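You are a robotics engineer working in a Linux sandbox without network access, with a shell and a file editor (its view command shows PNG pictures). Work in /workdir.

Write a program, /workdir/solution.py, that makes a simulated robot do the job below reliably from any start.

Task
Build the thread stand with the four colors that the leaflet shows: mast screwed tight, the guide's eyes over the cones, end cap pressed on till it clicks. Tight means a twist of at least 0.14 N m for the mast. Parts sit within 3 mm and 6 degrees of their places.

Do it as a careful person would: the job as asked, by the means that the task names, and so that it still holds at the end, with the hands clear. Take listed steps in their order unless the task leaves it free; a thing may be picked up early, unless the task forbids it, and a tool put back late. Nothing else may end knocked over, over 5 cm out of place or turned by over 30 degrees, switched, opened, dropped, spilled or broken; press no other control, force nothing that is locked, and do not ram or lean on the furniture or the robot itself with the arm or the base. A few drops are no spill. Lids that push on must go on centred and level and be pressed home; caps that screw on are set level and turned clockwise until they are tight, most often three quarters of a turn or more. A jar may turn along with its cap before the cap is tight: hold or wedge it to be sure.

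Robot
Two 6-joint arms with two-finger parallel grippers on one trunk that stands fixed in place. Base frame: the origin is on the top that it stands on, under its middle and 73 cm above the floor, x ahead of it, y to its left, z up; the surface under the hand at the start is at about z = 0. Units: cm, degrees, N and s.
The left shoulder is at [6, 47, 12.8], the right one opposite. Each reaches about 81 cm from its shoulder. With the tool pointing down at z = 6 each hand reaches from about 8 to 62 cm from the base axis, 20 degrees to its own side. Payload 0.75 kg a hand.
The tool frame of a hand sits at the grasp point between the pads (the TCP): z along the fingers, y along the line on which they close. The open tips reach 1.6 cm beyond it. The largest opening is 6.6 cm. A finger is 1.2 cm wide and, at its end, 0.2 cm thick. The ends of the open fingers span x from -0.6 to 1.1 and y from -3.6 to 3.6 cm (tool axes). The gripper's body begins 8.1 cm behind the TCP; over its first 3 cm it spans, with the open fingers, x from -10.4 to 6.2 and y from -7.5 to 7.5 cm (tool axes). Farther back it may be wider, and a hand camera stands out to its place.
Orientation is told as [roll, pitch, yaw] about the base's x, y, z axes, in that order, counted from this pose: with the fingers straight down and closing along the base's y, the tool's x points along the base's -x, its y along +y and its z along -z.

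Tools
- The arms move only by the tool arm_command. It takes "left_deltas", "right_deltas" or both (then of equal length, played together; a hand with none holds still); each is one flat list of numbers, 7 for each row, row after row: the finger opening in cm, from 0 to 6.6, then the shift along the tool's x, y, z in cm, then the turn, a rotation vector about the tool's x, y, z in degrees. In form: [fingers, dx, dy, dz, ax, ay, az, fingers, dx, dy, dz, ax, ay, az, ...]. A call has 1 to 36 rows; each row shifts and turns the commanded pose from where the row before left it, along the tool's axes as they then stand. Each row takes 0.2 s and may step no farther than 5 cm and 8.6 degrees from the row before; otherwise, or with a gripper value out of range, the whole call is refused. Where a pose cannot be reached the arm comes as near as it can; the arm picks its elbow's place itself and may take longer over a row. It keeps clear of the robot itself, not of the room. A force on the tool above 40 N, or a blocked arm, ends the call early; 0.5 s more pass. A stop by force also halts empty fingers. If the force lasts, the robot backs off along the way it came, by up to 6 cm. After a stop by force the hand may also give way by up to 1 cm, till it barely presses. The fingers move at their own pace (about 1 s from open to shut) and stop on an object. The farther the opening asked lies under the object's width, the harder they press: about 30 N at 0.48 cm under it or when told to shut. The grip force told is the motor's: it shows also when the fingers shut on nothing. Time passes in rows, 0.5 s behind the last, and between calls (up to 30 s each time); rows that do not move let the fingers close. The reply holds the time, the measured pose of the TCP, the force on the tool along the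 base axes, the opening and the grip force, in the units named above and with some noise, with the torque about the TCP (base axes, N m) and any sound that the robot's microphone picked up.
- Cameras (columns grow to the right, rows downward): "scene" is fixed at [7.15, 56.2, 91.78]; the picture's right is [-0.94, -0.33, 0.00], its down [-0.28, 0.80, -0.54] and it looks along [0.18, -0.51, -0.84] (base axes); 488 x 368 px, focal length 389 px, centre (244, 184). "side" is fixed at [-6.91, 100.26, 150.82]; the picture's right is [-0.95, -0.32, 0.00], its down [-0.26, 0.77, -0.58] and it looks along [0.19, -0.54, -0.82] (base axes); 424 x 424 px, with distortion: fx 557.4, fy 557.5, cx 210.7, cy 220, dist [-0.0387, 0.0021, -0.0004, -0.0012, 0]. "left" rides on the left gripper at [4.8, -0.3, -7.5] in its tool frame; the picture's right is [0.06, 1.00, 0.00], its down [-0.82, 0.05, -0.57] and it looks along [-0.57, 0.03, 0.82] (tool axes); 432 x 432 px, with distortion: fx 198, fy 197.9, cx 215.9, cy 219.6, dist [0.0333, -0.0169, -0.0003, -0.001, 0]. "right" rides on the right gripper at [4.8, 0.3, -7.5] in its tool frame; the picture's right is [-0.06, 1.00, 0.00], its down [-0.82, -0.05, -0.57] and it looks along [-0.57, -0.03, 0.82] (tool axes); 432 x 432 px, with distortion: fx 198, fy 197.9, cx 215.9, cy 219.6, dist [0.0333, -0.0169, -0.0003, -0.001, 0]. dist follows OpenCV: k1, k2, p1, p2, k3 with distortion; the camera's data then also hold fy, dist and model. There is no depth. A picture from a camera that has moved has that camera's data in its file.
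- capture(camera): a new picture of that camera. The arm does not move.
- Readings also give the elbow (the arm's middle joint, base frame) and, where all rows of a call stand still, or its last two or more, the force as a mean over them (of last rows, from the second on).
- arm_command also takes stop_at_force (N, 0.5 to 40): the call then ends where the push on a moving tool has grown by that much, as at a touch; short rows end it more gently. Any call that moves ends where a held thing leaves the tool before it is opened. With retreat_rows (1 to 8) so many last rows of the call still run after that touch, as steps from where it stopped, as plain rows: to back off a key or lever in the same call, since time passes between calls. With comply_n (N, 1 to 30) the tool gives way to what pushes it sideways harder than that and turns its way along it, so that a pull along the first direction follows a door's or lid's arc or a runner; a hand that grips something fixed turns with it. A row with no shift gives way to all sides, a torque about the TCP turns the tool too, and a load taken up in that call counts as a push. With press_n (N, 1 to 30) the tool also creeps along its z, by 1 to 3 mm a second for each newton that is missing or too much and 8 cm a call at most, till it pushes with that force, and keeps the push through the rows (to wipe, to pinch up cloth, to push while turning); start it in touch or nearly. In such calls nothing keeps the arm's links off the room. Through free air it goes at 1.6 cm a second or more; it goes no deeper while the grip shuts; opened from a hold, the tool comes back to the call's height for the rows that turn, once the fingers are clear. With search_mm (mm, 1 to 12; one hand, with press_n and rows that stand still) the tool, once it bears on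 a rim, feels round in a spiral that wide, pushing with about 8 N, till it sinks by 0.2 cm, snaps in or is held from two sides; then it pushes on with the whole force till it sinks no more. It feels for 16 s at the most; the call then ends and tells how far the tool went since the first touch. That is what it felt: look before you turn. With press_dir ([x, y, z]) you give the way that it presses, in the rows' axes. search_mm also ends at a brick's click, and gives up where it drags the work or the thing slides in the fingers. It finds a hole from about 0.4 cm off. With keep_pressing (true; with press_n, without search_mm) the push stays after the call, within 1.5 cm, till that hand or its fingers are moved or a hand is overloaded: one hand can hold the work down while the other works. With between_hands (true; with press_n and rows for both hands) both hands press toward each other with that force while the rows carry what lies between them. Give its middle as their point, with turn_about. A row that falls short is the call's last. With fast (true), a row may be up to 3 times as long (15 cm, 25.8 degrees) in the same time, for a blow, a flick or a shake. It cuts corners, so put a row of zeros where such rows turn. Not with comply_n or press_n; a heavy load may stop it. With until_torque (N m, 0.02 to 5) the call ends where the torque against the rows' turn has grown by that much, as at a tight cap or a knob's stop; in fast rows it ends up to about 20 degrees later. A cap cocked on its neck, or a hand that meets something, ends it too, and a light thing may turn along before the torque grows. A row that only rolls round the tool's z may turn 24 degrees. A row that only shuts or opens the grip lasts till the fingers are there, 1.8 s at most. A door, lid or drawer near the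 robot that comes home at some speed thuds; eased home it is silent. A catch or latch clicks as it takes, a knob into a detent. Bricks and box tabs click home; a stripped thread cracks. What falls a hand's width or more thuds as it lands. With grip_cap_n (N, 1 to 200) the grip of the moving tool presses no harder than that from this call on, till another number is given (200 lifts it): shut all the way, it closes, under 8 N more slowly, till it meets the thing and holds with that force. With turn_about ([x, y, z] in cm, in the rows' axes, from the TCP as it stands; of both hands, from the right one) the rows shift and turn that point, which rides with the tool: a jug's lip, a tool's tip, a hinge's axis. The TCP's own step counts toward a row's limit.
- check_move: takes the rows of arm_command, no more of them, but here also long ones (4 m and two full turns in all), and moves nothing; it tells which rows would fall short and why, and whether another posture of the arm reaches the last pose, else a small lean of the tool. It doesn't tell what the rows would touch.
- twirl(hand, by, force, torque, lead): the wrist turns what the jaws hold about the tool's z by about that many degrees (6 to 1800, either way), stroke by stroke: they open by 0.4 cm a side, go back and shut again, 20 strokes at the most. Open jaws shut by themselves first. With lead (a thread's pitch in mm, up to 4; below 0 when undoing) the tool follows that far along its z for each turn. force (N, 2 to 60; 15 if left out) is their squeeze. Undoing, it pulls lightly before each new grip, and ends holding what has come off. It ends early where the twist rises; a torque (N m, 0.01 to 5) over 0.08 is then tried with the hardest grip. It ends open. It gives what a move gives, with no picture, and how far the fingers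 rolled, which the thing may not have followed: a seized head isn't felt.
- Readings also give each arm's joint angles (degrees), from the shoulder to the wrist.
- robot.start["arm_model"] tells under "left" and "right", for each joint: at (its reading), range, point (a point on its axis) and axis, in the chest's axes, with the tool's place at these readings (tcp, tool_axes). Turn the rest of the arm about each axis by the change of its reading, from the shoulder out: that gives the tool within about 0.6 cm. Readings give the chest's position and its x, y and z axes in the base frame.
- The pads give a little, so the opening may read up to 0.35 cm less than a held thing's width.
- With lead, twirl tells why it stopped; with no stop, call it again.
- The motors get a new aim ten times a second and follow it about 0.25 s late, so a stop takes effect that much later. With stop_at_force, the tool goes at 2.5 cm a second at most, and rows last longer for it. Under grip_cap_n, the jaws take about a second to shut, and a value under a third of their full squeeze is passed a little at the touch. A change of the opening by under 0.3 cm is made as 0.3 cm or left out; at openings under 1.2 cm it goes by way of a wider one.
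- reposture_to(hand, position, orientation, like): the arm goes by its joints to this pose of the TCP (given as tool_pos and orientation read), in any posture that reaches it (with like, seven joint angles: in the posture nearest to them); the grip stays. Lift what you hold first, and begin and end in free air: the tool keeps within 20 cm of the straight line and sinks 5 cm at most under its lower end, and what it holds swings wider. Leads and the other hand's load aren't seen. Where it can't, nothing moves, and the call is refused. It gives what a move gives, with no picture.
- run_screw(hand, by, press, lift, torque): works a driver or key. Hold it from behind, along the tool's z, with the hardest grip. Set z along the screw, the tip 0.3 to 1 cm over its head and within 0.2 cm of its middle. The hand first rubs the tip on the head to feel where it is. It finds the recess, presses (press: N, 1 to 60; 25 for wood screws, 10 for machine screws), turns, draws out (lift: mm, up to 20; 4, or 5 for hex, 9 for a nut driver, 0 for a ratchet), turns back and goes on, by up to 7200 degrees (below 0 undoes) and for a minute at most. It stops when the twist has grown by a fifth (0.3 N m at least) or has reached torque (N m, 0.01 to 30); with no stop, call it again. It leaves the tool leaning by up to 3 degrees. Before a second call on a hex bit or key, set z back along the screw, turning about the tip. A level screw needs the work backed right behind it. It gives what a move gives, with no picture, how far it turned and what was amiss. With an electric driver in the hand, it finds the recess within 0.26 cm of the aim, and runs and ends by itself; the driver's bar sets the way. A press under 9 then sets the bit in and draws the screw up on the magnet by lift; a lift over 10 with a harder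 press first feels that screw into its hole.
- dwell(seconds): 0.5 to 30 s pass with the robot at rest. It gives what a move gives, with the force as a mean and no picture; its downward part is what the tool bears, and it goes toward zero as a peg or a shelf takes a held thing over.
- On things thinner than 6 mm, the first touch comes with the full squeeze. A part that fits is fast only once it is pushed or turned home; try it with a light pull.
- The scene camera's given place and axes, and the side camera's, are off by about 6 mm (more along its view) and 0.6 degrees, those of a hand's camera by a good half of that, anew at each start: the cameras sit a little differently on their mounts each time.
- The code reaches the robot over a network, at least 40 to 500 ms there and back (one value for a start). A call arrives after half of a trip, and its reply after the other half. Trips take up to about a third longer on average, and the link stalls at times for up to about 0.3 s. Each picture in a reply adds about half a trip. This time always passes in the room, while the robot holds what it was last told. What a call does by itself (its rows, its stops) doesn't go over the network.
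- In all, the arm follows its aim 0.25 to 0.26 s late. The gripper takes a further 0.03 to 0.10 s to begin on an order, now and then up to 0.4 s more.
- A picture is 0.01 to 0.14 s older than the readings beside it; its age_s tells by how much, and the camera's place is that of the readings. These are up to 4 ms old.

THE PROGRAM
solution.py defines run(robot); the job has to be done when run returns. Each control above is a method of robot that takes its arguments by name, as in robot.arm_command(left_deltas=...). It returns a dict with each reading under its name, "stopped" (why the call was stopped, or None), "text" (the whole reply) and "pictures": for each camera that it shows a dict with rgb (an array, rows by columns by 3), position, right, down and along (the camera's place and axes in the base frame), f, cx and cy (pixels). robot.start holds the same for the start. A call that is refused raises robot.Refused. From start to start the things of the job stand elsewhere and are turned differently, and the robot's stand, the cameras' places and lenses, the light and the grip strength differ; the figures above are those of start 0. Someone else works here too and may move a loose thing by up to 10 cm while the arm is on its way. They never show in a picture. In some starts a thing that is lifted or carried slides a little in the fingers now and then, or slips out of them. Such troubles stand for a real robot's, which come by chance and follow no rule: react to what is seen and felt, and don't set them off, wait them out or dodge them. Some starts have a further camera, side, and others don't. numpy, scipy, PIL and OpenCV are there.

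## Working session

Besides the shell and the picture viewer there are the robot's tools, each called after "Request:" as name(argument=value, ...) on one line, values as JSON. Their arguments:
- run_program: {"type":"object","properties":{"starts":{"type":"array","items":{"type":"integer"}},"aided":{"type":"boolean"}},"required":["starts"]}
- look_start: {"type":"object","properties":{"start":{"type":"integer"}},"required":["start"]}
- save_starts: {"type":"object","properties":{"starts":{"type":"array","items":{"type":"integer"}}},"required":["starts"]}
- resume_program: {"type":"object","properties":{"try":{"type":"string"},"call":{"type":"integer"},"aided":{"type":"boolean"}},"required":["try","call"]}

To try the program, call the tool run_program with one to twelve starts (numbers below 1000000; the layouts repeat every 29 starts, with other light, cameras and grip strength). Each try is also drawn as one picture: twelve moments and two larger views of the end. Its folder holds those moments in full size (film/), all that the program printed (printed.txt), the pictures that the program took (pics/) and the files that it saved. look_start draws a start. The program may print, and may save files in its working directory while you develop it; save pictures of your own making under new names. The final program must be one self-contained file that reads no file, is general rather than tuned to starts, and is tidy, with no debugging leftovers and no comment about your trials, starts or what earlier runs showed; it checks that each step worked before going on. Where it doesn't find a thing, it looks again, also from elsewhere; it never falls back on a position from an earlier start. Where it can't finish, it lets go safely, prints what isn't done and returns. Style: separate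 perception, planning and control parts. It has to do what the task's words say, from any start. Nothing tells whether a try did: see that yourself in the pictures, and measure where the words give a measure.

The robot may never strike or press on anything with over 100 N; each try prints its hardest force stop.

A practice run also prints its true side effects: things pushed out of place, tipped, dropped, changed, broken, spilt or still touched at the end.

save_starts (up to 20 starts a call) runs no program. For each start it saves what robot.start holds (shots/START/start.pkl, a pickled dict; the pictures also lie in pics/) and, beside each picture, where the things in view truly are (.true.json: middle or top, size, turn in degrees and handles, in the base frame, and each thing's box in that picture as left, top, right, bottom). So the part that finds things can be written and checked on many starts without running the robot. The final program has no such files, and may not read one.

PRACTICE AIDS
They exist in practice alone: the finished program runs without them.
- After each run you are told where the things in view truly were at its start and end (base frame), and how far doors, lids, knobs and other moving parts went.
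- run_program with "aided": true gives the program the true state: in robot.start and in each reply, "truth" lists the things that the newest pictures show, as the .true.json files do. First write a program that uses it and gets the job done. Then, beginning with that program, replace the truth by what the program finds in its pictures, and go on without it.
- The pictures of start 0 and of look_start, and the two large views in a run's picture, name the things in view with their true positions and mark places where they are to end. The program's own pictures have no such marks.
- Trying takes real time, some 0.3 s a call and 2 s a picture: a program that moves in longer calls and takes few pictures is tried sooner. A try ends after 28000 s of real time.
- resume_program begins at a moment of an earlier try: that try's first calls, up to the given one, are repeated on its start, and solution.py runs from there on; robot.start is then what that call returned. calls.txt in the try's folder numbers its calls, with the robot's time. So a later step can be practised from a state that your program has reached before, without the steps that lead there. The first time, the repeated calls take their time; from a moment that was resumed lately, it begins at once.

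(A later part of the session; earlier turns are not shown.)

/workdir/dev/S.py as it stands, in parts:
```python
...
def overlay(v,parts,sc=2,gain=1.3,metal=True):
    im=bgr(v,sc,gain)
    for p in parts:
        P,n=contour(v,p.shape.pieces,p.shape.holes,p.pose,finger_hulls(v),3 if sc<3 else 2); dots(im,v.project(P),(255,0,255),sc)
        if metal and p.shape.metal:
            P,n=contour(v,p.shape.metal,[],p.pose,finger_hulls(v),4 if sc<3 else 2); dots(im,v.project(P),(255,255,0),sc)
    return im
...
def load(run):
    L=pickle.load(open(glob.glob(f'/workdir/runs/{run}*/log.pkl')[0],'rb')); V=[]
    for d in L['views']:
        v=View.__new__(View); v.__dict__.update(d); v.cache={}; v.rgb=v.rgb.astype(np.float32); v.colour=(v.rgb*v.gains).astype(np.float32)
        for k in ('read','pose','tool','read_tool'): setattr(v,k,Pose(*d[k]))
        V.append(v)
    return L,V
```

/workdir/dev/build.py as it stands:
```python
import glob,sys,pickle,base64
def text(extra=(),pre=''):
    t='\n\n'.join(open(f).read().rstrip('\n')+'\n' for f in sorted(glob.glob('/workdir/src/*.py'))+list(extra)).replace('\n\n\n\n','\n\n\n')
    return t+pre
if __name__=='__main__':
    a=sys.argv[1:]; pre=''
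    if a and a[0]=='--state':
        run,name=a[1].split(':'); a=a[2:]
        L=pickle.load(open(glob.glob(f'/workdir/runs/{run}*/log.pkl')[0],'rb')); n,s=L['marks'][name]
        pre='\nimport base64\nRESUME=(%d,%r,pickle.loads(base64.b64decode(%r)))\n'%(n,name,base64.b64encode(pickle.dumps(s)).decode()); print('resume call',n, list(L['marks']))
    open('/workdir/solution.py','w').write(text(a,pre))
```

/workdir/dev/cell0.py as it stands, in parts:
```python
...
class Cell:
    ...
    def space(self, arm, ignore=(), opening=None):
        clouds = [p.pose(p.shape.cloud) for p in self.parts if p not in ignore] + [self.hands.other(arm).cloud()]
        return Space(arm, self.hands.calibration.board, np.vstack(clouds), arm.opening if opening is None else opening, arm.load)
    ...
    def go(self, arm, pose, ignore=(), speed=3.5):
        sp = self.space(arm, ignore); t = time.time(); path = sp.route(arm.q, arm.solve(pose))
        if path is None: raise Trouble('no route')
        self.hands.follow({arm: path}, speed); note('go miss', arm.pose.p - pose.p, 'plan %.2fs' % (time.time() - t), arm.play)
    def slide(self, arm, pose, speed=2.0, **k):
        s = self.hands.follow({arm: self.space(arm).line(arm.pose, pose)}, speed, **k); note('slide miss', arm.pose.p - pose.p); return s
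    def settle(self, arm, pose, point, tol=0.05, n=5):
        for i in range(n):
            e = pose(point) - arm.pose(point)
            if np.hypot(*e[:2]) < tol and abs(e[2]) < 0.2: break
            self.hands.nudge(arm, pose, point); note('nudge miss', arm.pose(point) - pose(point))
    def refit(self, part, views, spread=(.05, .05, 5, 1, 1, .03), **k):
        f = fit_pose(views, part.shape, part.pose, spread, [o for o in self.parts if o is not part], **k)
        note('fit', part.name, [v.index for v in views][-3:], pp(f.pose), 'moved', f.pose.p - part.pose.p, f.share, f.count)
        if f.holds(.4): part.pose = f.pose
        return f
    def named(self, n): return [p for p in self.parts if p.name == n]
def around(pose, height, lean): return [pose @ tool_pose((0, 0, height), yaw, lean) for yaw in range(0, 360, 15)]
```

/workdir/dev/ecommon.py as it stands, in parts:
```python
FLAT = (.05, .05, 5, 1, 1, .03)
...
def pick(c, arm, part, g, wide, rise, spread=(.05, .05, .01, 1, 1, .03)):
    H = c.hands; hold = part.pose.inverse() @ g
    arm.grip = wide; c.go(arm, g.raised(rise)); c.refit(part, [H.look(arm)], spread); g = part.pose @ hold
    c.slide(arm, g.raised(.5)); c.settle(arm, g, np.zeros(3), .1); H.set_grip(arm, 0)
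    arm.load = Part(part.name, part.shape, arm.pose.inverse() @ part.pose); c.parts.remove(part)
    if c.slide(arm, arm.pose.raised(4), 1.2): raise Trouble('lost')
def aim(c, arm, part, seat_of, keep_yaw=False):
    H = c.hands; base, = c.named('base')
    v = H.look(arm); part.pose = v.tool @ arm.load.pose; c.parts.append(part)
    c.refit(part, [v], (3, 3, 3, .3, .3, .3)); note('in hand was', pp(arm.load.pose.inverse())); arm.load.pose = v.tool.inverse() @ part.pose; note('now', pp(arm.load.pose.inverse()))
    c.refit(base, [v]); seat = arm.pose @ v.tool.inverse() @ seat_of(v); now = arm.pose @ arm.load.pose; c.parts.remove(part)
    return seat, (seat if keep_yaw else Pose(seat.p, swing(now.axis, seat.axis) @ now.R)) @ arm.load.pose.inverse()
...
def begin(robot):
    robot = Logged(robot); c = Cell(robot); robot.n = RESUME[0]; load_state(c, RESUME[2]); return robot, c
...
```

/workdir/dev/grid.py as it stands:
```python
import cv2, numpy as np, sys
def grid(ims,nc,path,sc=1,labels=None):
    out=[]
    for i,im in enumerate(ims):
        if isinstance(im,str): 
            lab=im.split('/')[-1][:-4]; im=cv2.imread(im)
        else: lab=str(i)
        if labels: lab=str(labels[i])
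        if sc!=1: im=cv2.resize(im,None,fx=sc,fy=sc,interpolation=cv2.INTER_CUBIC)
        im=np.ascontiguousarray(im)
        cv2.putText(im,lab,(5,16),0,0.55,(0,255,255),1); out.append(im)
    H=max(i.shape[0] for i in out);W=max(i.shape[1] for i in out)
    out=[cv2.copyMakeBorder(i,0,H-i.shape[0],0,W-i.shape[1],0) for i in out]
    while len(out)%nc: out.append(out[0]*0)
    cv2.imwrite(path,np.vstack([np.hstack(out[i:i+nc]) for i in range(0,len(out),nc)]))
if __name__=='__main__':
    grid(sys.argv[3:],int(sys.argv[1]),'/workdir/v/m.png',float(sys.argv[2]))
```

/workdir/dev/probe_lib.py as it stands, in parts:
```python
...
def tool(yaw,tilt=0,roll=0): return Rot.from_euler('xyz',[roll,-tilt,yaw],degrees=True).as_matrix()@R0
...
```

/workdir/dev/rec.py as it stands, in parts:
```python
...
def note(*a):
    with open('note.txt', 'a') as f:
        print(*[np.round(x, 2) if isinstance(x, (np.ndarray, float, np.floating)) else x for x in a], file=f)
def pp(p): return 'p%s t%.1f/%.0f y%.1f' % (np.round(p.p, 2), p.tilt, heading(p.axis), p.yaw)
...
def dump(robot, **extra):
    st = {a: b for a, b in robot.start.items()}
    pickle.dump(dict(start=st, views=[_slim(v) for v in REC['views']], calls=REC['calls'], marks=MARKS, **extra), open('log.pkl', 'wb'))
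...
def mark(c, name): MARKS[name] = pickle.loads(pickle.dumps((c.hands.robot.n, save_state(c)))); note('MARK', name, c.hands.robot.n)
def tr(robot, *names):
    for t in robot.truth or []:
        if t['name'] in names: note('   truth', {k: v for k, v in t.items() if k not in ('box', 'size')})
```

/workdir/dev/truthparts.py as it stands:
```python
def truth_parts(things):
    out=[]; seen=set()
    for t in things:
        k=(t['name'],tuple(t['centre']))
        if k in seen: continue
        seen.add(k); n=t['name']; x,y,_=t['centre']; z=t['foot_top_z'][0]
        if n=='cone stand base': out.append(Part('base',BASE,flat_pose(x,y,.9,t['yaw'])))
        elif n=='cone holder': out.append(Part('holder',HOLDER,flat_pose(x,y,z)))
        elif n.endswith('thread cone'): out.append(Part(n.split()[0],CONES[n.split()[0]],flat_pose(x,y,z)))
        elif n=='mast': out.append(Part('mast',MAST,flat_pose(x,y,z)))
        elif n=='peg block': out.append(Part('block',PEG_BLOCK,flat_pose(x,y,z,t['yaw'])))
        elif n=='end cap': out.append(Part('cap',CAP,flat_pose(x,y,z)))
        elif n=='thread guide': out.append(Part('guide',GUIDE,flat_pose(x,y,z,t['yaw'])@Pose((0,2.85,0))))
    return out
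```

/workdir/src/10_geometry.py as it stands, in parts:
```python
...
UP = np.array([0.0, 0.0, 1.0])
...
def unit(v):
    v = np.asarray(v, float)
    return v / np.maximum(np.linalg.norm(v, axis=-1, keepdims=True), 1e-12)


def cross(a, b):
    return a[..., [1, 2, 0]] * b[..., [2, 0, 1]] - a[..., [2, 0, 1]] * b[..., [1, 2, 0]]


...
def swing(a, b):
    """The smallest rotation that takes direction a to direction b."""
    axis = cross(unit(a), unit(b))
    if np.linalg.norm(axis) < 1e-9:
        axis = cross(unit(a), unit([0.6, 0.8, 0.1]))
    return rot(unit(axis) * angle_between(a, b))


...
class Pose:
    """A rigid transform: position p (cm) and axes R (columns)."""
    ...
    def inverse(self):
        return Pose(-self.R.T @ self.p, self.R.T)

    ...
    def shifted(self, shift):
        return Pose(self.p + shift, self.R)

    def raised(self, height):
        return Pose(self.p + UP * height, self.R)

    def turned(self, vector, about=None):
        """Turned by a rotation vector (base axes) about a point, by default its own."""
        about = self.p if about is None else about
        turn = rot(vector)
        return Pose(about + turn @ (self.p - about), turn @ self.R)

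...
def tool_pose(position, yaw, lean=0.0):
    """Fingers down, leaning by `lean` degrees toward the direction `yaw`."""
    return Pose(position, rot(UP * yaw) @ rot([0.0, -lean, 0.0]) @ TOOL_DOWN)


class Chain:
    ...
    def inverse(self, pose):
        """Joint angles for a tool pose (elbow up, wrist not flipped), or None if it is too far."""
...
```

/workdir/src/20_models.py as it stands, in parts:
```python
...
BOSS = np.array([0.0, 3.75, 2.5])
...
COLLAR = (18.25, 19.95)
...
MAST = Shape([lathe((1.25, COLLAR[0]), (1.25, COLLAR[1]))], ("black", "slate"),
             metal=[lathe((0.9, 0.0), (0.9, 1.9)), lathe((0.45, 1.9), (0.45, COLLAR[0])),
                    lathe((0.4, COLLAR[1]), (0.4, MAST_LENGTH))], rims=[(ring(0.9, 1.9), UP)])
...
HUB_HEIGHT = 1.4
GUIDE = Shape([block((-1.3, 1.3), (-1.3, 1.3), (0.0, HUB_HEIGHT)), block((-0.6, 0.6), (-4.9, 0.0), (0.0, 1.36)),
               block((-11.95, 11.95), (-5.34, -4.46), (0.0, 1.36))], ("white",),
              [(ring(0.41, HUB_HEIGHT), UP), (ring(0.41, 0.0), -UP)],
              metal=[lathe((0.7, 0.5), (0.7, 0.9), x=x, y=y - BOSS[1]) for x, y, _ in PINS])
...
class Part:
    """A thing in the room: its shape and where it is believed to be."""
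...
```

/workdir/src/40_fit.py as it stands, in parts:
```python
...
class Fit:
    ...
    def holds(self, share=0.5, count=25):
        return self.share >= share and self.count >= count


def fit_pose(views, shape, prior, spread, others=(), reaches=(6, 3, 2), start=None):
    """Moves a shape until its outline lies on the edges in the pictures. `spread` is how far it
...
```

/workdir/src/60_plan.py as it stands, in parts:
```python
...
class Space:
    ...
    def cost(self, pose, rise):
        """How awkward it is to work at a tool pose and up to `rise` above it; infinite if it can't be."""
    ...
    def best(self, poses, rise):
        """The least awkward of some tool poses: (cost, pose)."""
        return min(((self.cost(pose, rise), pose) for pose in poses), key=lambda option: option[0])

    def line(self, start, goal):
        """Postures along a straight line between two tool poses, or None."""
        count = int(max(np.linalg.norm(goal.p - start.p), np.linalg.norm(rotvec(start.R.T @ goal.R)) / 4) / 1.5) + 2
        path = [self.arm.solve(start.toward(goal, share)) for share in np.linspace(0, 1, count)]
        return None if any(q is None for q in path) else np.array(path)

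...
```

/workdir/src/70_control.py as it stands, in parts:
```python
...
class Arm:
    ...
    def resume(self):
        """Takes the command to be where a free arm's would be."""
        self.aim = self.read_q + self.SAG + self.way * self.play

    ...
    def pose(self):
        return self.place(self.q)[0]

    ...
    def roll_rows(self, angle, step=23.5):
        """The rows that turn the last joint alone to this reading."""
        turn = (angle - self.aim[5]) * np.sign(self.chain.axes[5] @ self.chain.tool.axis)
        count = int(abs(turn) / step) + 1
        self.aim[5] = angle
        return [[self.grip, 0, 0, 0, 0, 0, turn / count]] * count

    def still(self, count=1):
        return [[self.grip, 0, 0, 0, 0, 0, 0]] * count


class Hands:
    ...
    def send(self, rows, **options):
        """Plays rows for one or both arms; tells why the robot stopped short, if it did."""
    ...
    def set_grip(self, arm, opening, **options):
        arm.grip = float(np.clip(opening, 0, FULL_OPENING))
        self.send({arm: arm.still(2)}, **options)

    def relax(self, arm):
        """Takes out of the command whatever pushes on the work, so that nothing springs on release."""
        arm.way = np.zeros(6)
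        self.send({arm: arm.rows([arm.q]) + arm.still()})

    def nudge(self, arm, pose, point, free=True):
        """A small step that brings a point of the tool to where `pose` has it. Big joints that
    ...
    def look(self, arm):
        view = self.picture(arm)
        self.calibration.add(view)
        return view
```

```bash
cd /workdir; cat runs/015_start9/note.txt | sed -e "s/'name': //; s/'foot_top_z'/z/; s/'centre'//" | awk '/MARK snug/{m=1} {if(!m || /tight|TEXT|mast|MARK/) print}' | cut -c1-190
```

```text
  #51 64.2s dwell {'seconds': 0.5} 
  #52 65.2s   l n2 [33.82, 7.67, 23.75] [-0.3, 2.4, -66.5] F[6.6, -10.4, 3.2] T[0.11, 0.2, -0.05] g2.47/33 
  #53 67.7s  {'until_torque': 0.1} l n9 [33.77, 7.67, 23.72] [-1.1, -2.3, 145.9] F[1.2, -3.1, -5.2] T[-0.12, -0.01, 0.04] g2.47/33 
stroke [  54.87   29.68   45.34   -0.24  107.48 -159.37] [-0.2  -0.1  20.37]
   truth {'mast', : [33.6, 7.0, 15.4], 'yaw': 60.0, 'tilt': 0, z: [4.2, 26.7]}
  #55 72.1s   l n15 [33.89, 7.72, 23.78] [0.4, -2.4, 105.3] F[0.7, -2.5, -0.7] T[-0.14, -0.04, -0.02] g4.19/0 
back [ 54.8   29.66  45.24  -0.44 107.45 159.94] [-0.07 -0.06 20.44]
  #56 74.4s  {'grip_cap_n': 12} l n2 [33.78, 7.72, 23.82] [0.5, -2.4, 105.5] F[1.9, -3.8, -0.6] T[-0.08, 0.02, 0.06] g2.52/10 
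  #57 78.3s  {'until_torque': 0.1} l n16 [33.8, 7.66, 23.93] [-1.1, -1.9, 146.0] F[4.7, -8.1, 2.6] T[0.19, 0.12, 0.09] g2.52/9 
stroke [  54.9    29.53   45.16   -0.38  107.43 -159.27] [-0.17 -0.12 20.59]
   truth {'mast', : [33.6, 7.0, 15.3], 'yaw': 108.0, 'tilt': 0, z: [4.1, 26.6]}
  #59 82.6s   l n15 [33.79, 7.74, 24.12] [0.4, -2.2, 105.0] F[2.1, -3.1, 0.7] T[0.07, 0.01, 0.04] g4.24/0 
back [ 54.86  29.52  44.81  -0.38 107.83 159.71] [-0.17 -0.04 20.78]
  #60 84.8s  {'grip_cap_n': 12} l n2 [33.79, 7.68, 24.14] [0.3, -2.0, 105.5] F[0.6, -1.9, -0.5] T[-0.16, -0.05, 0.04] g2.52/9 
  #61 88.8s  {'until_torque': 0.1} l n16 [33.79, 7.71, 24.03] [-0.9, -1.8, 145.8] F[-2.8, 1.5, -0.6] T[-0.19, -0.09, 0.02] g2.52/10 
stroke [  54.82   29.28   45.38   -0.23  107.3  -159.5 ] [-0.17 -0.07 20.69]
   truth {'mast', : [33.6, 7.0, 15.2], 'yaw': 148.0, 'tilt': 0, z: [3.9, 26.4]}
  #63 92.9s   l n15 [33.81, 7.76, 24.05] [0.4, -2.0, 105.1] F[-0.1, -0.8, -1.8] T[-0.11, -0.13, 0.03] g4.24/0 
back [ 54.8   29.23  45.43  -0.31 107.31 159.77] [-0.15 -0.02 20.71]
  #64 94.0s   l n2 [33.77, 7.87, 23.77] [0.3, -1.8, 105.4] F[8.0, -12.0, 4.8] T[0.13, 0.13, 0.01] g4.24/0 
  #65 96.3s  {'grip_cap_n': 12} l n2 [33.75, 7.84, 23.82] [0.2, -1.6, 105.3] F[3.4, -4.9, 0.6] T[-0.03, 0.04, 0.0] g2.52/10 
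  #66 100.1s  {'until_torque': 0.1} l n16 [33.77, 7.71, 23.81] [-0.8, -0.9, 145.6] F[0.8, -2.3, -2.4] T[-0.12, -0.07, 0.06] g2.52/10 
stroke [  54.93   28.12   47.76   -0.46  105.21 -159.64] [-0.19 -0.07 20.49]
   truth {'mast', : [33.5, 7.1, 15.1], 'yaw': -164.0, 'tilt': 0, z: [3.9, 26.4]}
  #68 104.4s   l n15 [33.85, 7.93, 23.91] [0.2, -1.4, 105.0] F[4.2, -5.7, 1.8] T[0.01, 0.05, 0.01] g4.24/0 
back [ 54.64  28.06  47.65  -0.29 105.63 159.52] [-0.1   0.15 20.58]
  #69 106.6s  {'grip_cap_n': 12} l n2 [33.7, 7.85, 23.94] [0.1, -1.5, 105.2] F[6.4, -9.5, 1.8] T[0.08, 0.14, -0.07] g2.52/10 
  #70 112.5s  {'until_torque': 0.1} l n16 [33.73, 7.75, 23.95] [-0.7, -0.8, 145.8] F[3.7, -6.8, -1.0] T[-0.18, -0.02, 0.04] g2.52/10 
stroke [  54.92   27.92   47.81   -0.4   105.23 -159.43] [-0.23 -0.03 20.63]
   truth {'mast', : [33.5, 7.1, 15.0], 'yaw': -126.0, 'tilt': 0, z: [3.7, 26.2]}
  #72 116.8s   l n15 [33.81, 7.99, 24.01] [0.0, -1.4, 105.1] F[2.0, -3.5, 0.1] T[-0.06, -0.03, -0.02] g4.24/0 
back [ 54.71  27.85  47.81  -0.48 105.61 159.64] [-0.14  0.21 20.68]
  #73 119.2s  {'grip_cap_n': 12} l n2 [33.69, 7.95, 24.06] [0.0, -1.3, 105.2] F[2.9, -3.9, 0.4] T[-0.19, -0.09, -0.03] g2.52/10 
  #74 120.7s  {'until_torque': 0.1} l n16 [33.98, 8.23, 24.06] [1.0, -1.1, 60.9] F[-2.0, 3.2, -0.6] T[-0.04, -0.12, -0.11] g2.55/10 stopped in row 3 (left hand): the torque grew by the amoun
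    TEXT stopped in row 3 (left hand): the torque grew by the amount asked; the commanded pose is now the measured one
stroke [ 54.41  27.68  47.99  -0.54 105.68 115.13] [ 0.04  0.44 20.74]
   truth {'mast', : [33.5, 7.1, 15.0], 'yaw': -155.0, 'tilt': 0, z: [3.7, 26.2]}
MARK snug 75
tight 95.0 97.84 [0.09 0.26 0.24]
   truth {'mast', : [33.5, 7.1, 15.0], 'yaw': -158.0, 'tilt': 0, z: [3.7, 26.2]}
tight 90.0 93.13 [0.1  0.27 0.27]
   truth {'mast', : [33.5, 7.1, 15.0], 'yaw': -162.0, 'tilt': 0, z: [3.7, 26.2]}
tight 85.0 87.93 [0.12 0.29 0.29]
   truth {'mast', : [33.5, 7.1, 15.0], 'yaw': -167.0, 'tilt': 0, z: [3.7, 26.2]}
tight 80.0 83.63 [0.18 0.29 0.35]
   truth {'mast', : [33.5, 7.1, 15.0], 'yaw': -167.0, 'tilt': 0, z: [3.7, 26.2]}
tight 75.0 78.21 [-0.11  0.    0.31]
   truth {'mast', : [33.4, 7.1, 15.0], 'yaw': -167.0, 'tilt': 0, z: [3.7, 26.3]}
tight 70.0 72.99 [0.07 0.15 0.26]
   truth {'mast', : [33.4, 7.1, 15.0], 'yaw': -167.0, 'tilt': 0, z: [3.7, 26.3]}
tight 65.0 68.56 [0.11 0.14 0.39]
   truth {'mast', : [33.4, 7.1, 15.0], 'yaw': -167.0, 'tilt': 0, z: [3.8, 26.3]}
tight 60.0 63.8 [0.16 0.22 0.43]
   truth {'mast', : [33.4, 7.1, 15.0], 'yaw': -167.0, 'tilt': 0, z: [3.8, 26.3]}
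tight 55.0 58.16 [-0.14 -0.03  0.32]
   truth {'mast', : [33.3, 7.1, 15.1], 'yaw': -167.0, 'tilt': 1, z: [3.8, 26.4]}
tight 50.0 53.54 [0.18 0.24 0.41]
   truth {'mast', : [33.3, 7.1, 15.1], 'yaw': -167.0, 'tilt': 1, z: [3.8, 26.4]}
tight 45.0 47.74 [-0.07 -0.18  0.28]
   truth {'mast', : [33.1, 7.1, 15.2], 'yaw': -167.0, 'tilt': 2, z: [3.9, 26.5]}
tight 40.0 42.14 [-0.02 -0.17  0.17]
   truth {'mast', : [33.0, 7.1, 15.3], 'yaw': -167.0, 'tilt': 2, z: [4.0, 26.6]}
tight 35.0 37.58 [ 0.1  -0.03  0.24]
   truth {'mast', : [32.9, 7.2, 15.3], 'yaw': -167.0, 'tilt': 2, z: [4.0, 26.6]}
tight 30.0 32.22 [-0.09 -0.2   0.18]
   truth {'mast', : [32.8, 7.2, 15.4], 'yaw': -167.0, 'tilt': 3, z: [4.1, 26.7]}
tight 25.0 26.9 [-0.18 -0.08  0.11]
   truth {'mast', : [32.3, 7.2, 15.6], 'yaw': -166.0, 'tilt': 5, z: [4.3, 27.0]}
    TEXT stopped in row 1 (left hand): the held thing left the tool; the commanded pose is now the measured one
tight 26.17 26.17 [0.04 0.1  0.  ]
   truth {'mast', : [32.5, 7.3, 15.5], 'yaw': -166.0, 'tilt': 4, z: [4.2, 26.9]}
```

```bash
cd /workdir; cat > dev/e6.py <<'E'
def run(robot):
    robot, c = begin(robot); H = c.hands; L, R = H.arms; H.note(robot.dwell(seconds=.5))
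    try:
        base, = c.named('base'); seat = base.pose @ Pose(BOSS + [0, 0, .3])
        L.grip = 4.2; H.send({L: L.still(2)}); L.resume(); H.nudge(L, Pose(seat([0, 0, 19.6]), swing(L.pose.axis, -UP) @ L.pose.R), np.zeros(3))
        L.grip = 0; H.send({L: L.still(3)}, grip_cap_n=200); H.relax(L)
        for i in range(6):
            H.send({L: L.roll_rows(L.aim[5] - 5) + L.still(3)}); note('tight', L.aim[5], L.read_q[5], L.torque); H.look(R); tr(robot, 'mast')
            if L.torque[2] > .27: break
        H.relax(L); H.set_grip(L, 5); L.load = None; L.resume()
        mast = Part('mast', MAST, seat); c.slide(L, L.pose.raised(5.5).turned([0, 0, 0])) if c.space(L).line(L.pose, L.pose.raised(5.5)) is not None else note('cannot lift')
        c.parts.append(mast); c.refit(mast, [H.look(L)], (.3, .3, .01, .3, .3, .3)); tr(robot, 'mast')
        c.go(R, tool_pose((26, -18, 28), 60, 10)); mark(c, 'tight')
        guide, = c.named('guide'); goal = Pose(mast.pose([0, 0, COLLAR[1]]), base.pose.R); opts = []
        for y in (0, -2.9):
          for yaw in (90, -90):
            for lean in range(-40, 41, 10):
                hold = tool_pose((0, y, 1.75 - .012 * abs(lean)), yaw, lean)
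                a = c.space(L, [guide], 4.2).cost(guide.pose @ hold, 5); b = c.space(L, [guide, mast], 3.6).cost(goal @ hold, 3.8)
                if a + b < 99: opts.append((a + b + (lean / 15) ** 2, y, yaw, lean, hold)); note('opt', y, yaw, lean, a, b)
        _, y, yaw, lean, hold = min([o for o in opts if o[1] == 0] or opts, key=lambda o: o[0]); note('chosen', y, yaw, lean)
        pick(c, L, guide, guide.pose @ hold, 4.4, 5, FLAT); H.look(L); tr(robot, 'thread guide')
        c.go(L, (goal @ hold).raised(4.2), speed=2.5); H.look(L); H.look(R); tr(robot, 'thread guide'); mark(c, 'hover')
    except Exception: print(traceback.format_exc()[-900:])
    note('CALLS', robot.n); dump(robot)
E
python3 dev/build.py --state 015:snug dev/rec.py dev/truthparts.py dev/cell0.py dev/ecommon.py dev/e6.py
```

```text
resume call 75 ['snug']
```

Request:
resume_program(try="015_start9", call=75, aided=true)

```text
start 9: the program ran to its end; ended at 139 s after 15 calls; force stops 0; side effects: none; picture: runs/016_start9/film.png
truly, at the start (base frame, cm): cone stand base middle [29.8, 7.0, 4.8], turned -90.0 degrees; cone holder middle [26.0, 29.0, 3.0], turned -90.0 degrees; cone holder middle [26.0, 37.8, 3.0], turned -90.0 degrees; cone holder middle [35.3, 27.0, 3.0], turned 11.0 degrees; cone holder middle [43.0, 51.4, 3.0], turned -91.0 degrees; blue thread cone middle [33.3, -25.0, 6.1], turned -2.0 degrees; white thread cone middle [47.4, -17.2, 6.1], turned 55.0 degrees; black thread cone middle [44.3, -25.6, 6.1], turned -172.0 degrees; beige thread cone middle [35.0, -14.5, 6.1], turned -90.0 degrees; thread guide middle [43.2, 7.0, 1.6], turned -90.0 degrees; mast middle [27.0, 46.8, 13.8], turned -90.0 degrees; end cap middle [40.0, 43.1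, 1.9], turned -10.0 degrees; green work board middle [34.5, 7.0, 0.5], turned -90.0 degrees; leaflet middle [59.9, 22.9, 13.3], turned -88.0 degrees; red thread cone middle [26.0, -23.5, 6.1], turned -90.0 degrees; peg block middle [27.0, 46.8, 2.5], turned -90.0 degrees
truly, at the end (base frame, cm): cone stand base middle [29.8, 7.0, 4.8], turned -90.0 degrees; cone holder middle [26.0, 29.0, 3.0], turned -90.0 degrees; cone holder middle [26.0, 37.8, 3.0], turned -90.0 degrees; cone holder middle [35.3, 27.0, 3.0], turned 11.0 degrees; cone holder middle [43.0, 51.4, 3.0], turned -91.0 degrees; blue thread cone middle [33.3, -25.0, 6.1], turned -2.0 degrees; white thread cone middle [47.4, -17.2, 6.1], turned 55.0 degrees; black thread cone middle [44.3, -25.6, 6.1], turned -172.0 degrees; beige thread cone middle [35.0, -14.5, 6.1], turned -90.0 degrees; thread guide middle [43.2, 7.0, 1.6], turned -90.0 degrees; mast middle [33.5, 7.1, 15.0], turned -167.0 degrees; end cap middle [40.0, 43.1, 1.9], turned -11.0 degrees; red thread cone middle [26.0, -23.5, 6.1], turned -90.0 degrees; green work board middle [34.5, 7.0, 0.5], turned -90.0 degrees; leaflet middle [59.9, 22.9, 13.3], turned -88.0 degrees
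Traceback (most recent call last):
  File "solution.py", line 1244, in run
    pick(c, L, guide, guide.pose @ hold, 4.4, 5, FLAT); H.look(L); tr(robot, 'thread guide')
    ~~~~^^^^^^^^^^^^^^^^^^^^^^^^^^^^^^^^^^^^^^^^^^^^^^
  File "solution.py", line 1195, in pick
    arm.grip = wide; c.go(arm, g.raised(rise)); c.refit(part, [H.look(arm)], spread); g = part.pose @ hold
                     ~~~~^^^^^^^^^^^^^^^^^^^^^
  File "solution.py", line 1166, in go
    if path is None: raise Trouble('no route')
                     ^^^^^^^^^^^^^^^^^^^^^^^^^
<run_path>.Trouble: no route
```

```bash
cd /workdir; cat runs/016_start9/printed.txt; cat runs/016_start9/note.txt | sed -e "s/'name': //; s/'foot_top_z'/z/; s/'centre'//" | cut -c1-170
```

```text
Traceback (most recent call last):
  File "solution.py", line 1244, in run
    pick(c, L, guide, guide.pose @ hold, 4.4, 5, FLAT); H.look(L); tr(robot, 'thread guide')
    ~~~~^^^^^^^^^^^^^^^^^^^^^^^^^^^^^^^^^^^^^^^^^^^^^^
  File "solution.py", line 1195, in pick
    arm.grip = wide; c.go(arm, g.raised(rise)); c.refit(part, [H.look(arm)], spread); g = part.pose @ hold
                     ~~~~^^^^^^^^^^^^^^^^^^^^^
  File "solution.py", line 1166, in go
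    if path is None: raise Trouble('no route')
                     ^^^^^^^^^^^^^^^^^^^^^^^^^
<run_path>.Trouble: no route

  #76 122.1s dwell {'seconds': 0.5} 
  #77 123.4s   l n2 [33.99, 8.19, 24.05] [0.9, -1.0, 61.6] F[2.4, -1.8, 1.9] T[0.12, 0.12, -0.04] g4.24/0 
  #78 124.6s   l n2 [33.85, 7.73, 23.26] [2.4, -0.6, 61.8] F[-6.7, 8.8, -5.0] T[-0.12, -0.13, -0.04] g4.24/0 
  #79 126.2s  {'grip_cap_n': 200} l n3 [33.84, 7.72, 23.26] [2.4, -0.5, 61.8] F[-5.2, 5.2, 0.6] T[-0.1, -0.05, 0.01] g2.47/33 
  #80 127.3s   l n2 [33.84, 7.74, 23.26] [2.5, -0.6, 61.8] F[-6.8, 8.7, -8.5] T[-0.34, -0.3, -0.01] g2.47/33 
  #81 128.8s   l n4 [33.84, 7.73, 23.25] [2.5, -0.4, 58.3] F[1.7, -3.6, 4.8] T[0.23, 0.04, 0.21] g2.47/33 
tight 111.35 112.84 [0.23 0.04 0.21]
   truth {'mast', : [33.5, 7.0, 15.0], 'yaw': -158.0, 'tilt': 0, z: [3.7, 26.2]}
  #83 130.6s   l n4 [33.84, 7.74, 23.25] [2.5, -0.2, 53.6] F[2.9, -4.8, 4.4] T[0.17, 0.28, 0.26] g2.47/33 
tight 106.35 108.13 [0.17 0.28 0.26]
   truth {'mast', : [33.5, 7.1, 15.0], 'yaw': -163.0, 'tilt': 0, z: [3.7, 26.2]}
  #85 132.4s   l n4 [33.85, 7.73, 23.25] [2.5, 0.1, 49.3] F[1.4, -3.3, 3.5] T[0.16, 0.23, 0.36] g2.47/33 
tight 101.35 103.81 [0.16 0.23 0.36]
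   truth {'mast', : [33.6, 7.1, 15.0], 'yaw': -167.0, 'tilt': 0, z: [3.7, 26.2]}
  #87 133.8s   l n2 [33.85, 7.73, 23.25] [2.5, 0.1, 49.3] F[3.0, -4.7, 5.3] T[0.23, 0.25, 0.0] g2.47/33 
  #88 135.3s   l n2 [33.8, 7.77, 23.37] [2.6, 0.0, 49.3] F[-5.7, 8.1, -5.0] T[-0.13, -0.05, 0.0] g4.99/0 
cannot lift
fit mast [3] p[33.88  6.52  3.74] t0.2/-161 y-90.4 moved [-0.1  -0.06  0.02] 0.9 103
   truth {'mast', : [33.5, 7.1, 15.0], 'yaw': -167.0, 'tilt': 0, z: [3.7, 26.2]}
  #90 138.4s   r n8 [24.75, -17.7, 28.49] [7.2, -10.1, 55.3] F[0.4, 0.8, -3.3] T[0.16, -0.05, 0.02] g6.60/0 
go miss [-0.15 -0.07  0.17] plan 1.59s [0.13 0.6  0.45 0.15 0.26 0.14]
MARK tight 90
opt -2.9 90 0 2.16 2.32
chosen -2.9 90 0
CALLS 90
```

```bash
cd /workdir; cat >> dev/ecommon.py <<'E'
def low(lean): return 1.6 * np.cos(np.radians(lean)) + .65 * abs(np.sin(np.radians(lean))) + .2
E
cat > dev/e6.py <<'E'
def run(robot):
    robot, c = begin(robot); H = c.hands; L, R = H.arms; H.note(robot.dwell(seconds=.5))
    try:
        base, = c.named('base'); mast, = c.named('mast')
        inward = unit((L.chain.shoulder - L.pose.p) * [1, 1, 0])
        c.slide(L, L.pose.raised(5.5).turned(np.cross(inward, UP) * 14))
        guide, = c.named('guide'); goal = Pose(mast.pose([0, 0, COLLAR[1]]), base.pose.R); opts = []
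        for y in (0, -2.9):
          for yaw in (90, -90):
            for lean in range(-40, 41, 10):
                hold = tool_pose((0, y, low(lean)), yaw, lean)
                a = c.space(L, [guide], 4.2).cost(guide.pose @ hold, 5); b = c.space(L, [guide, mast], 3.6).cost(goal @ hold, 3.8)
                if a + b < 99: opts.append((a + b + (lean / 15) ** 2, y, yaw, lean, hold)); note('opt', y, yaw, lean, a, b)
        _, y, yaw, lean, hold = min([o for o in opts if o[1] == 0] or opts, key=lambda o: o[0]); note('chosen', y, yaw, lean)
        pick(c, L, guide, guide.pose @ hold, 4.4, 5, FLAT); H.look(L); tr(robot, 'thread guide')
        c.go(L, (goal @ hold).raised(4.2), speed=2.5); H.look(L); H.look(R); tr(robot, 'thread guide'); mark(c, 'hover')
    except Exception: print(traceback.format_exc()[-300:])
    note('CALLS', robot.n); dump(robot)
E
python3 dev/build.py --state 016:tight dev/rec.py dev/truthparts.py dev/cell0.py dev/ecommon.py dev/e6.py
```

```text
resume call 90 ['tight']
```

Request:
resume_program(try="016_start9", call=90, aided=true)

```text
start 9: the program ran to its end; ended at 140 s after 1 calls; force stops 0; side effects: none; picture: runs/017_start9/film.png
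truly, at the start (base frame, cm): cone stand base middle [29.8, 7.0, 4.8], turned -90.0 degrees; cone holder middle [26.0, 29.0, 3.0], turned -90.0 degrees; cone holder middle [26.0, 37.8, 3.0], turned -90.0 degrees; cone holder middle [35.3, 27.0, 3.0], turned 11.0 degrees; cone holder middle [43.0, 51.4, 3.0], turned -91.0 degrees; blue thread cone middle [33.3, -25.0, 6.1], turned -2.0 degrees; white thread cone middle [47.4, -17.2, 6.1], turned 55.0 degrees; black thread cone middle [44.3, -25.6, 6.1], turned -172.0 degrees; beige thread cone middle [35.0, -14.5, 6.1], turned -90.0 degrees; thread guide middle [43.2, 7.0, 1.6], turned -90.0 degrees; mast middle [27.0, 46.8, 13.8], turned -90.0 degrees; end cap middle [40.0, 43.1, 1.9], turned -10.0 degrees; green work board middle [34.5, 7.0, 0.5], turned -90.0 degrees; leaflet middle [59.9, 22.9, 13.3], turned -88.0 degrees; red thread cone middle [26.0, -23.5, 6.1], turned -90.0 degrees; peg block middle [27.0, 46.8, 2.5], turned -90.0 degrees
truly, at the end (base frame, cm): cone stand base middle [29.8, 7.0, 4.8], turned -90.0 degrees; cone holder middle [26.0, 29.0, 3.0], turned -90.0 degrees; cone holder middle [26.0, 37.8, 3.0], turned -90.0 degrees; cone holder middle [35.3, 27.0, 3.0], turned 11.0 degrees; cone holder middle [43.0, 51.4, 3.0], turned -91.0 degrees; blue thread cone middle [33.3, -25.0, 6.1], turned -2.0 degrees; white thread cone middle [47.4, -17.2, 6.1], turned 55.0 degrees; black thread cone middle [44.3, -25.6, 6.1], turned -172.0 degrees; beige thread cone middle [35.0, -14.5, 6.1], turned -90.0 degrees; thread guide middle [43.2, 7.0, 1.6], turned -90.0 degrees; mast middle [33.5, 7.1, 15.0], turned -167.0 degrees; end cap middle [40.0, 43.1, 1.9], turned -11.0 degrees; red thread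 cone middle [26.0, -23.5, 6.1], turned -90.0 degrees; green work board middle [34.5, 7.0, 0.5], turned -90.0 degrees; leaflet middle [59.9, 22.9, 13.3], turned -88.0 degrees
)) for arm, path in paths.items()}, **options)
                                       ~~~~~~~~~^^^^^^^^^^^^^
  File "solution.py", line 961, in paced
    poses = [self.chain.forward(q)[0] for q in path]
                                               ^^^^
TypeError: 'NoneType' object is not iterable
```

```bash
cd /workdir; cat > dev/n.sh <<'E'
cat /workdir/runs/$1_*/note.txt | sed -e "s/'name': //; s/'foot_top_z'/z/; s/'centre'//" | cut -c1-${2:-170}
E
sh dev/n.sh 017; cat > dev/t15.py <<'E'
from S import *
L,V=load('017'); n,s=L['marks']['hover']
P={n:Pose(p,R) for n,p,R in s['parts']}; l=s['arms'][0][4]
parts=[Part('m',MAST,P['mast']),Part('g',GUIDE,V[-2].tool@Pose(*l[1:]))]
ims=[overlay(V[-3],[Part('g',GUIDE,V[-3].tool@Pose(*l[1:]))],1),overlay(V[-2],parts,1),overlay(V[-1],parts,1)]
cv2.imwrite('v/m.png',np.hstack(ims))
E
python3 dev/t15.py
```

```text
  #91 139.6s dwell {'seconds': 0.5} 
CALLS 91Traceback (most recent call last):
  File "/workdir/dev/t15.py", line 2, in <module>
    L,V=load('017'); n,s=L['marks']['hover']
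                         ~~~~~~~~~~^^^^^^^^^
KeyError: 'hover'
```

View /workdir/v/m.png

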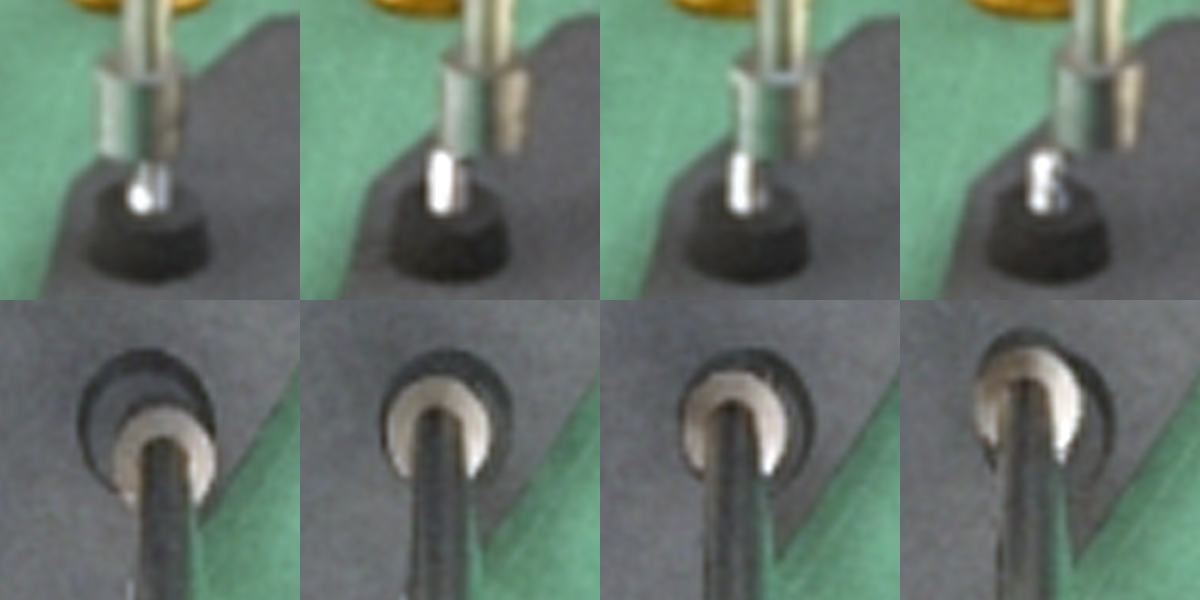

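```bash
cd /workdir; sed -i 's/np.cross(inward, UP) \* 14/np.cross(UP, inward) * 14/' dev/e6.py; python3 dev/build.py --state 016:tight dev/rec.py dev/truthparts.py dev/cell0.py dev/ecommon.py dev/e6.py
```

```text
resume call 90 ['tight']
```

Request:
resume_program(try="016_start9", call=90, aided=true)

```text
start 9: the program ran to its end; ended at 162 s after 12 calls; force stops 0; side effects: cs guide is still touched; picture: runs/018_start9/film.png
truly, at the start (base frame, cm): cone stand base middle [29.8, 7.0, 4.8], turned -90.0 degrees; cone holder middle [26.0, 29.0, 3.0], turned -90.0 degrees; cone holder middle [26.0, 37.8, 3.0], turned -90.0 degrees; cone holder middle [35.3, 27.0, 3.0], turned 11.0 degrees; cone holder middle [43.0, 51.4, 3.0], turned -91.0 degrees; blue thread cone middle [33.3, -25.0, 6.1], turned -2.0 degrees; white thread cone middle [47.4, -17.2, 6.1], turned 55.0 degrees; black thread cone middle [44.3, -25.6, 6.1], turned -172.0 degrees; beige thread cone middle [35.0, -14.5, 6.1], turned -90.0 degrees; thread guide middle [43.2, 7.0, 1.6], turned -90.0 degrees; mast middle [27.0, 46.8, 13.8], turned -90.0 degrees; end cap middle [40.0, 43.1, 1.9], turned -10.0 degrees; green work board middle [34.5, 7.0, 0.5], turned -90.0 degrees; leaflet middle [59.9, 22.9, 13.3], turned -88.0 degrees; red thread cone middle [26.0, -23.5, 6.1], turned -90.0 degrees; peg block middle [27.0, 46.8, 2.5], turned -90.0 degrees
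truly, at the end (base frame, cm): cone stand base middle [29.8, 7.0, 4.8], turned -90.0 degrees; cone holder middle [26.0, 29.0, 3.0], turned -90.0 degrees; cone holder middle [26.0, 37.8, 3.0], turned -90.0 degrees; cone holder middle [35.3, 27.0, 3.0], turned 11.0 degrees; cone holder middle [43.0, 51.4, 3.0], turned -91.0 degrees; blue thread cone middle [33.3, -25.0, 6.1], turned -2.0 degrees; white thread cone middle [47.4, -17.2, 6.1], turned 55.0 degrees; black thread cone middle [44.3, -25.6, 6.1], turned -172.0 degrees; beige thread cone middle [35.0, -14.5, 6.1], turned -90.0 degrees; thread guide middle [30.7, 7.0, 29.3], turned -90.0 degrees; mast middle [33.5, 7.1, 15.0], turned -167.0 degrees; end cap middle [40.0, 43.1, 1.9], turned -11.0 degrees; red thread cone middle [26.0, -23.5, 6.1], turned -90.0 degrees; green work board middle [34.5, 7.0, 0.5], turned -90.0 degrees; leaflet middle [59.9, 22.9, 13.3], turned -88.0 degrees
```

```bash
cd /workdir; sh dev/n.sh 018; sed -i "s/'017'/'018'/" dev/t15.py; python3 dev/t15.py
```

```text
  #91 139.6s dwell {'seconds': 0.5} 
  #92 141.9s   l n6 [33.83, 7.62, 28.2] [-10.3, 3.5, 48.8] F[6.3, -9.7, 5.0] T[0.15, 0.05, -0.01] g4.99/0 
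slide miss [ 0.03 -0.14 -0.49]
opt 0 90 10 3.69 1.47
chosen 0 90 10
  #93 147.3s   l n22 [46.5, 7.75, 7.85] [2.0, -8.3, -5.7] F[0.6, -1.7, 2.7] T[0.13, 0.14, -0.01] g4.37/0 
go miss [ 0.19 -0.08  0.32] plan 3.58s [0.14 0.57 0.41 0.16 0.16 0.17]
fit guide [0] p[46.3   6.37  0.92] t0.0/-22 y-90.6 moved [-0.15 -0.07  0.01] 0.65 195
  #95 149.3s   l n5 [46.25, 7.97, 3.2] [2.8, -7.8, -6.1] F[1.5, -1.4, 3.2] T[0.13, 0.1, 0.0] g4.37/0 
slide miss [0.07 0.21 0.08]
  #96 150.4s   l n2 [46.15, 7.73, 2.54] [2.6, -7.8, -6.0] F[-1.4, 1.2, 2.4] T[0.16, 0.1, -0.01] g4.37/0 
nudge miss [-0.04 -0.04 -0.08]
  #97 151.9s   l n2 [46.12, 7.69, 2.51] [2.6, -7.7, -5.6] F[-6.9, 7.4, 2.1] T[-0.31, -0.1, -0.06] g2.50/33 
  #98 153.9s   l n6 [45.91, 7.74, 5.74] [2.9, -7.0, -5.6] F[2.2, -1.5, -4.7] T[-0.06, -0.13, -0.04] g2.50/33 
slide miss [-0.2   0.07 -0.78]
   truth {'thread guide', : [42.9, 7.1, 4.9], 'yaw': -90.0, 'tilt': 1, z: [4.1, 5.8]}
  #100 161.1s   l n29 [33.65, 7.65, 30.42] [2.0, -9.0, -6.0] F[-5.9, 9.1, -7.1] T[0.1, 0.01, 0.05] g2.50/33 
go miss [-0.14 -0.08  0.76] plan 7.18s [0.16 0.6  0.44 0.16 0.2  0.17]
   truth {'thread guide', : [30.7, 7.0, 29.3], 'yaw': -90.0, 'tilt': 6, z: [28.0, 30.6]}
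MARK hover 102
CALLS 102
```

View /workdir/v/m.png

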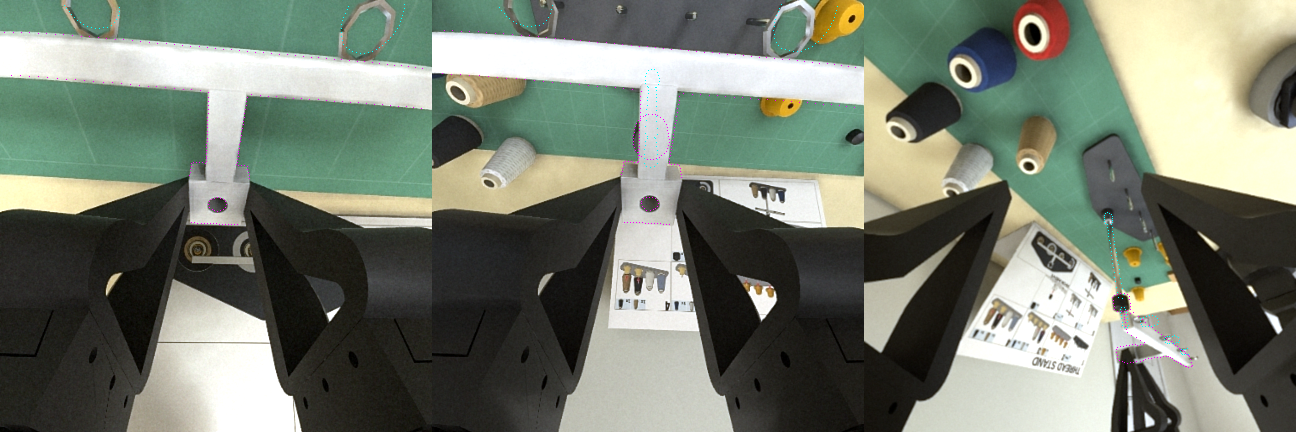

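```bash
cd /workdir; cat >> dev/ecommon.py <<'E'
def held_fit(c, arm, v, spread=(6, 6, 6, .3, .3, .3)):
    f = fit_pose([v], arm.load.shape, v.tool @ arm.load.pose, spread, reaches=(10, 6, 3, 2)); note('in hand was', pp(arm.load.pose.inverse()), 'now', pp(f.pose.inverse() @ v.tool), f.share, f.count)
    if f.holds(.4): arm.load.pose = v.tool.inverse() @ f.pose
    return Part('held', arm.load.shape, v.tool @ arm.load.pose)
E
cat > dev/e7.py <<'E'
def run(robot):
    robot, c = begin(robot); H = c.hands; L, R = H.arms; H.note(robot.dwell(seconds=.5))
    try:
        base, = c.named('base'); mast, = c.named('mast'); cap, = c.named('cap')
        c.slide(L, L.pose.shifted([0, 2.4, -.8])); v = H.look(L); h = held_fit(c, L, v); c.parts.append(h); c.refit(mast, [v], (.2, .2, .01, .4, .4, .1)); c.refit(base, [v]); c.parts.remove(h); tr(robot, 'thread guide')
        goal = L.pose @ v.tool.inverse() @ Pose(mast.pose([0, 0, COLLAR[1]]), base.pose.R); t = goal @ L.load.pose.inverse(); pt = L.load.pose.p
        for off in ((.2, 0), (0, .12), (0, 0), (0, 0), (0, 0)):
            u = t.shifted(np.r_[off, 0]); c.slide(L, u.raised(3.8), 1.5); c.settle(L, u.raised(3.3), pt, .05, 4); b = L.pose(pt) - goal.p
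            s = c.slide(L, u.raised(1.6), .5, free=False); f = L.pose(pt) - goal.p; note('TRIAL', off, b, f, L.force); H.look(R); tr(robot, 'thread guide')
            if f[2] < 2.2 and off == (0, 0): break
            c.slide(L, u.raised(3.8), 1.0, free=False); L.resume()
        c.slide(L, t.raised(-.4), .6, free=False); note('down', L.pose(pt) - goal.p, L.force); H.look(R); tr(robot, 'thread guide')
        guide = Part('guide', GUIDE, goal); H.relax(L); H.set_grip(L, 4.4); L.load = None; L.resume(); c.slide(L, L.pose.raised(4)); c.parts.append(guide)
        v = H.look(L); c.refit(guide, [v], (3, 3, 5, .3, .3, .3)); H.look(R); tr(robot, 'thread guide'); mark(c, 'guide')
        seat = guide.pose @ Pose((0, 0, HUB_HEIGHT)); opts = []
        for lean in (10, 20, 30):
            a, g = c.space(L, [cap], 4.4).best(around(cap.pose, low(lean) + .1, lean), 5); b, t = c.space(L, [guide, mast], 3.4).best(around(seat, low(lean) + .1, lean), 3); opts.append((a + b + (lean / 15) ** 2, lean, g, t))
        _, lean, g, t = min(opts, key=lambda o: o[0]); note('cap', [o[:2] for o in opts], pp(g), pp(t))
        pick(c, L, cap, g, 4.4, 5); c.go(L, t.raised(3.5), speed=2.8); v = H.look(L); H.look(R); tr(robot, 'end cap'); mark(c, 'hover')
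    except Exception: print(traceback.format_exc()[-400:])
    note('CALLS', robot.n); dump(robot)
E
python3 dev/build.py --state 018:hover dev/rec.py dev/truthparts.py dev/cell0.py dev/ecommon.py dev/e7.py
```

```text
resume call 102 ['hover']
```

Request:
resume_program(try="018_start9", call=102, aided=true)

```text
start 9: the program ran to its end; ended at 210 s after 38 calls; force stops 0; side effects: cs knob is still touched; picture: runs/019_start9/film.png
truly, at the start (base frame, cm): cone stand base middle [29.8, 7.0, 4.8], turned -90.0 degrees; cone holder middle [26.0, 29.0, 3.0], turned -90.0 degrees; cone holder middle [26.0, 37.8, 3.0], turned -90.0 degrees; cone holder middle [35.3, 27.0, 3.0], turned 11.0 degrees; cone holder middle [43.0, 51.4, 3.0], turned -91.0 degrees; blue thread cone middle [33.3, -25.0, 6.1], turned -2.0 degrees; white thread cone middle [47.4, -17.2, 6.1], turned 55.0 degrees; black thread cone middle [44.3, -25.6, 6.1], turned -172.0 degrees; beige thread cone middle [35.0, -14.5, 6.1], turned -90.0 degrees; thread guide middle [43.2, 7.0, 1.6], turned -90.0 degrees; mast middle [27.0, 46.8, 13.8], turned -90.0 degrees; end cap middle [40.0, 43.1, 1.9], turned -10.0 degrees; green work board middle [34.5, 7.0, 0.5], turned -90.0 degrees; leaflet middle [59.9, 22.9, 13.3], turned -88.0 degrees; red thread cone middle [26.0, -23.5, 6.1], turned -90.0 degrees; peg block middle [27.0, 46.8, 2.5], turned -90.0 degrees
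truly, at the end (base frame, cm): cone stand base middle [29.8, 7.0, 4.8], turned -90.0 degrees; cone holder middle [26.0, 29.0, 3.0], turned -90.0 degrees; cone holder middle [26.0, 37.8, 3.0], turned -90.0 degrees; cone holder middle [35.3, 27.0, 3.0], turned 11.0 degrees; cone holder middle [43.0, 51.4, 3.0], turned -91.0 degrees; blue thread cone middle [33.3, -25.0, 6.1], turned -2.0 degrees; white thread cone middle [47.4, -17.2, 6.1], turned 55.0 degrees; black thread cone middle [44.3, -25.6, 6.1], turned -172.0 degrees; beige thread cone middle [35.0, -14.5, 6.1], turned -90.0 degrees; thread guide middle [30.7, 7.1, 24.3], turned -90.0 degrees; mast middle [33.5, 7.1, 15.0], turned -167.0 degrees; end cap middle [33.2, 7.2, 29.9], turned -71.0 degrees; red thread cone middle [26.0, -23.5, 6.1], turned -90.0 degrees; green work board middle [34.5, 7.0, 0.5], turned -90.0 degrees; leaflet middle [59.9, 22.9, 13.3], turned -88.0 degrees
```

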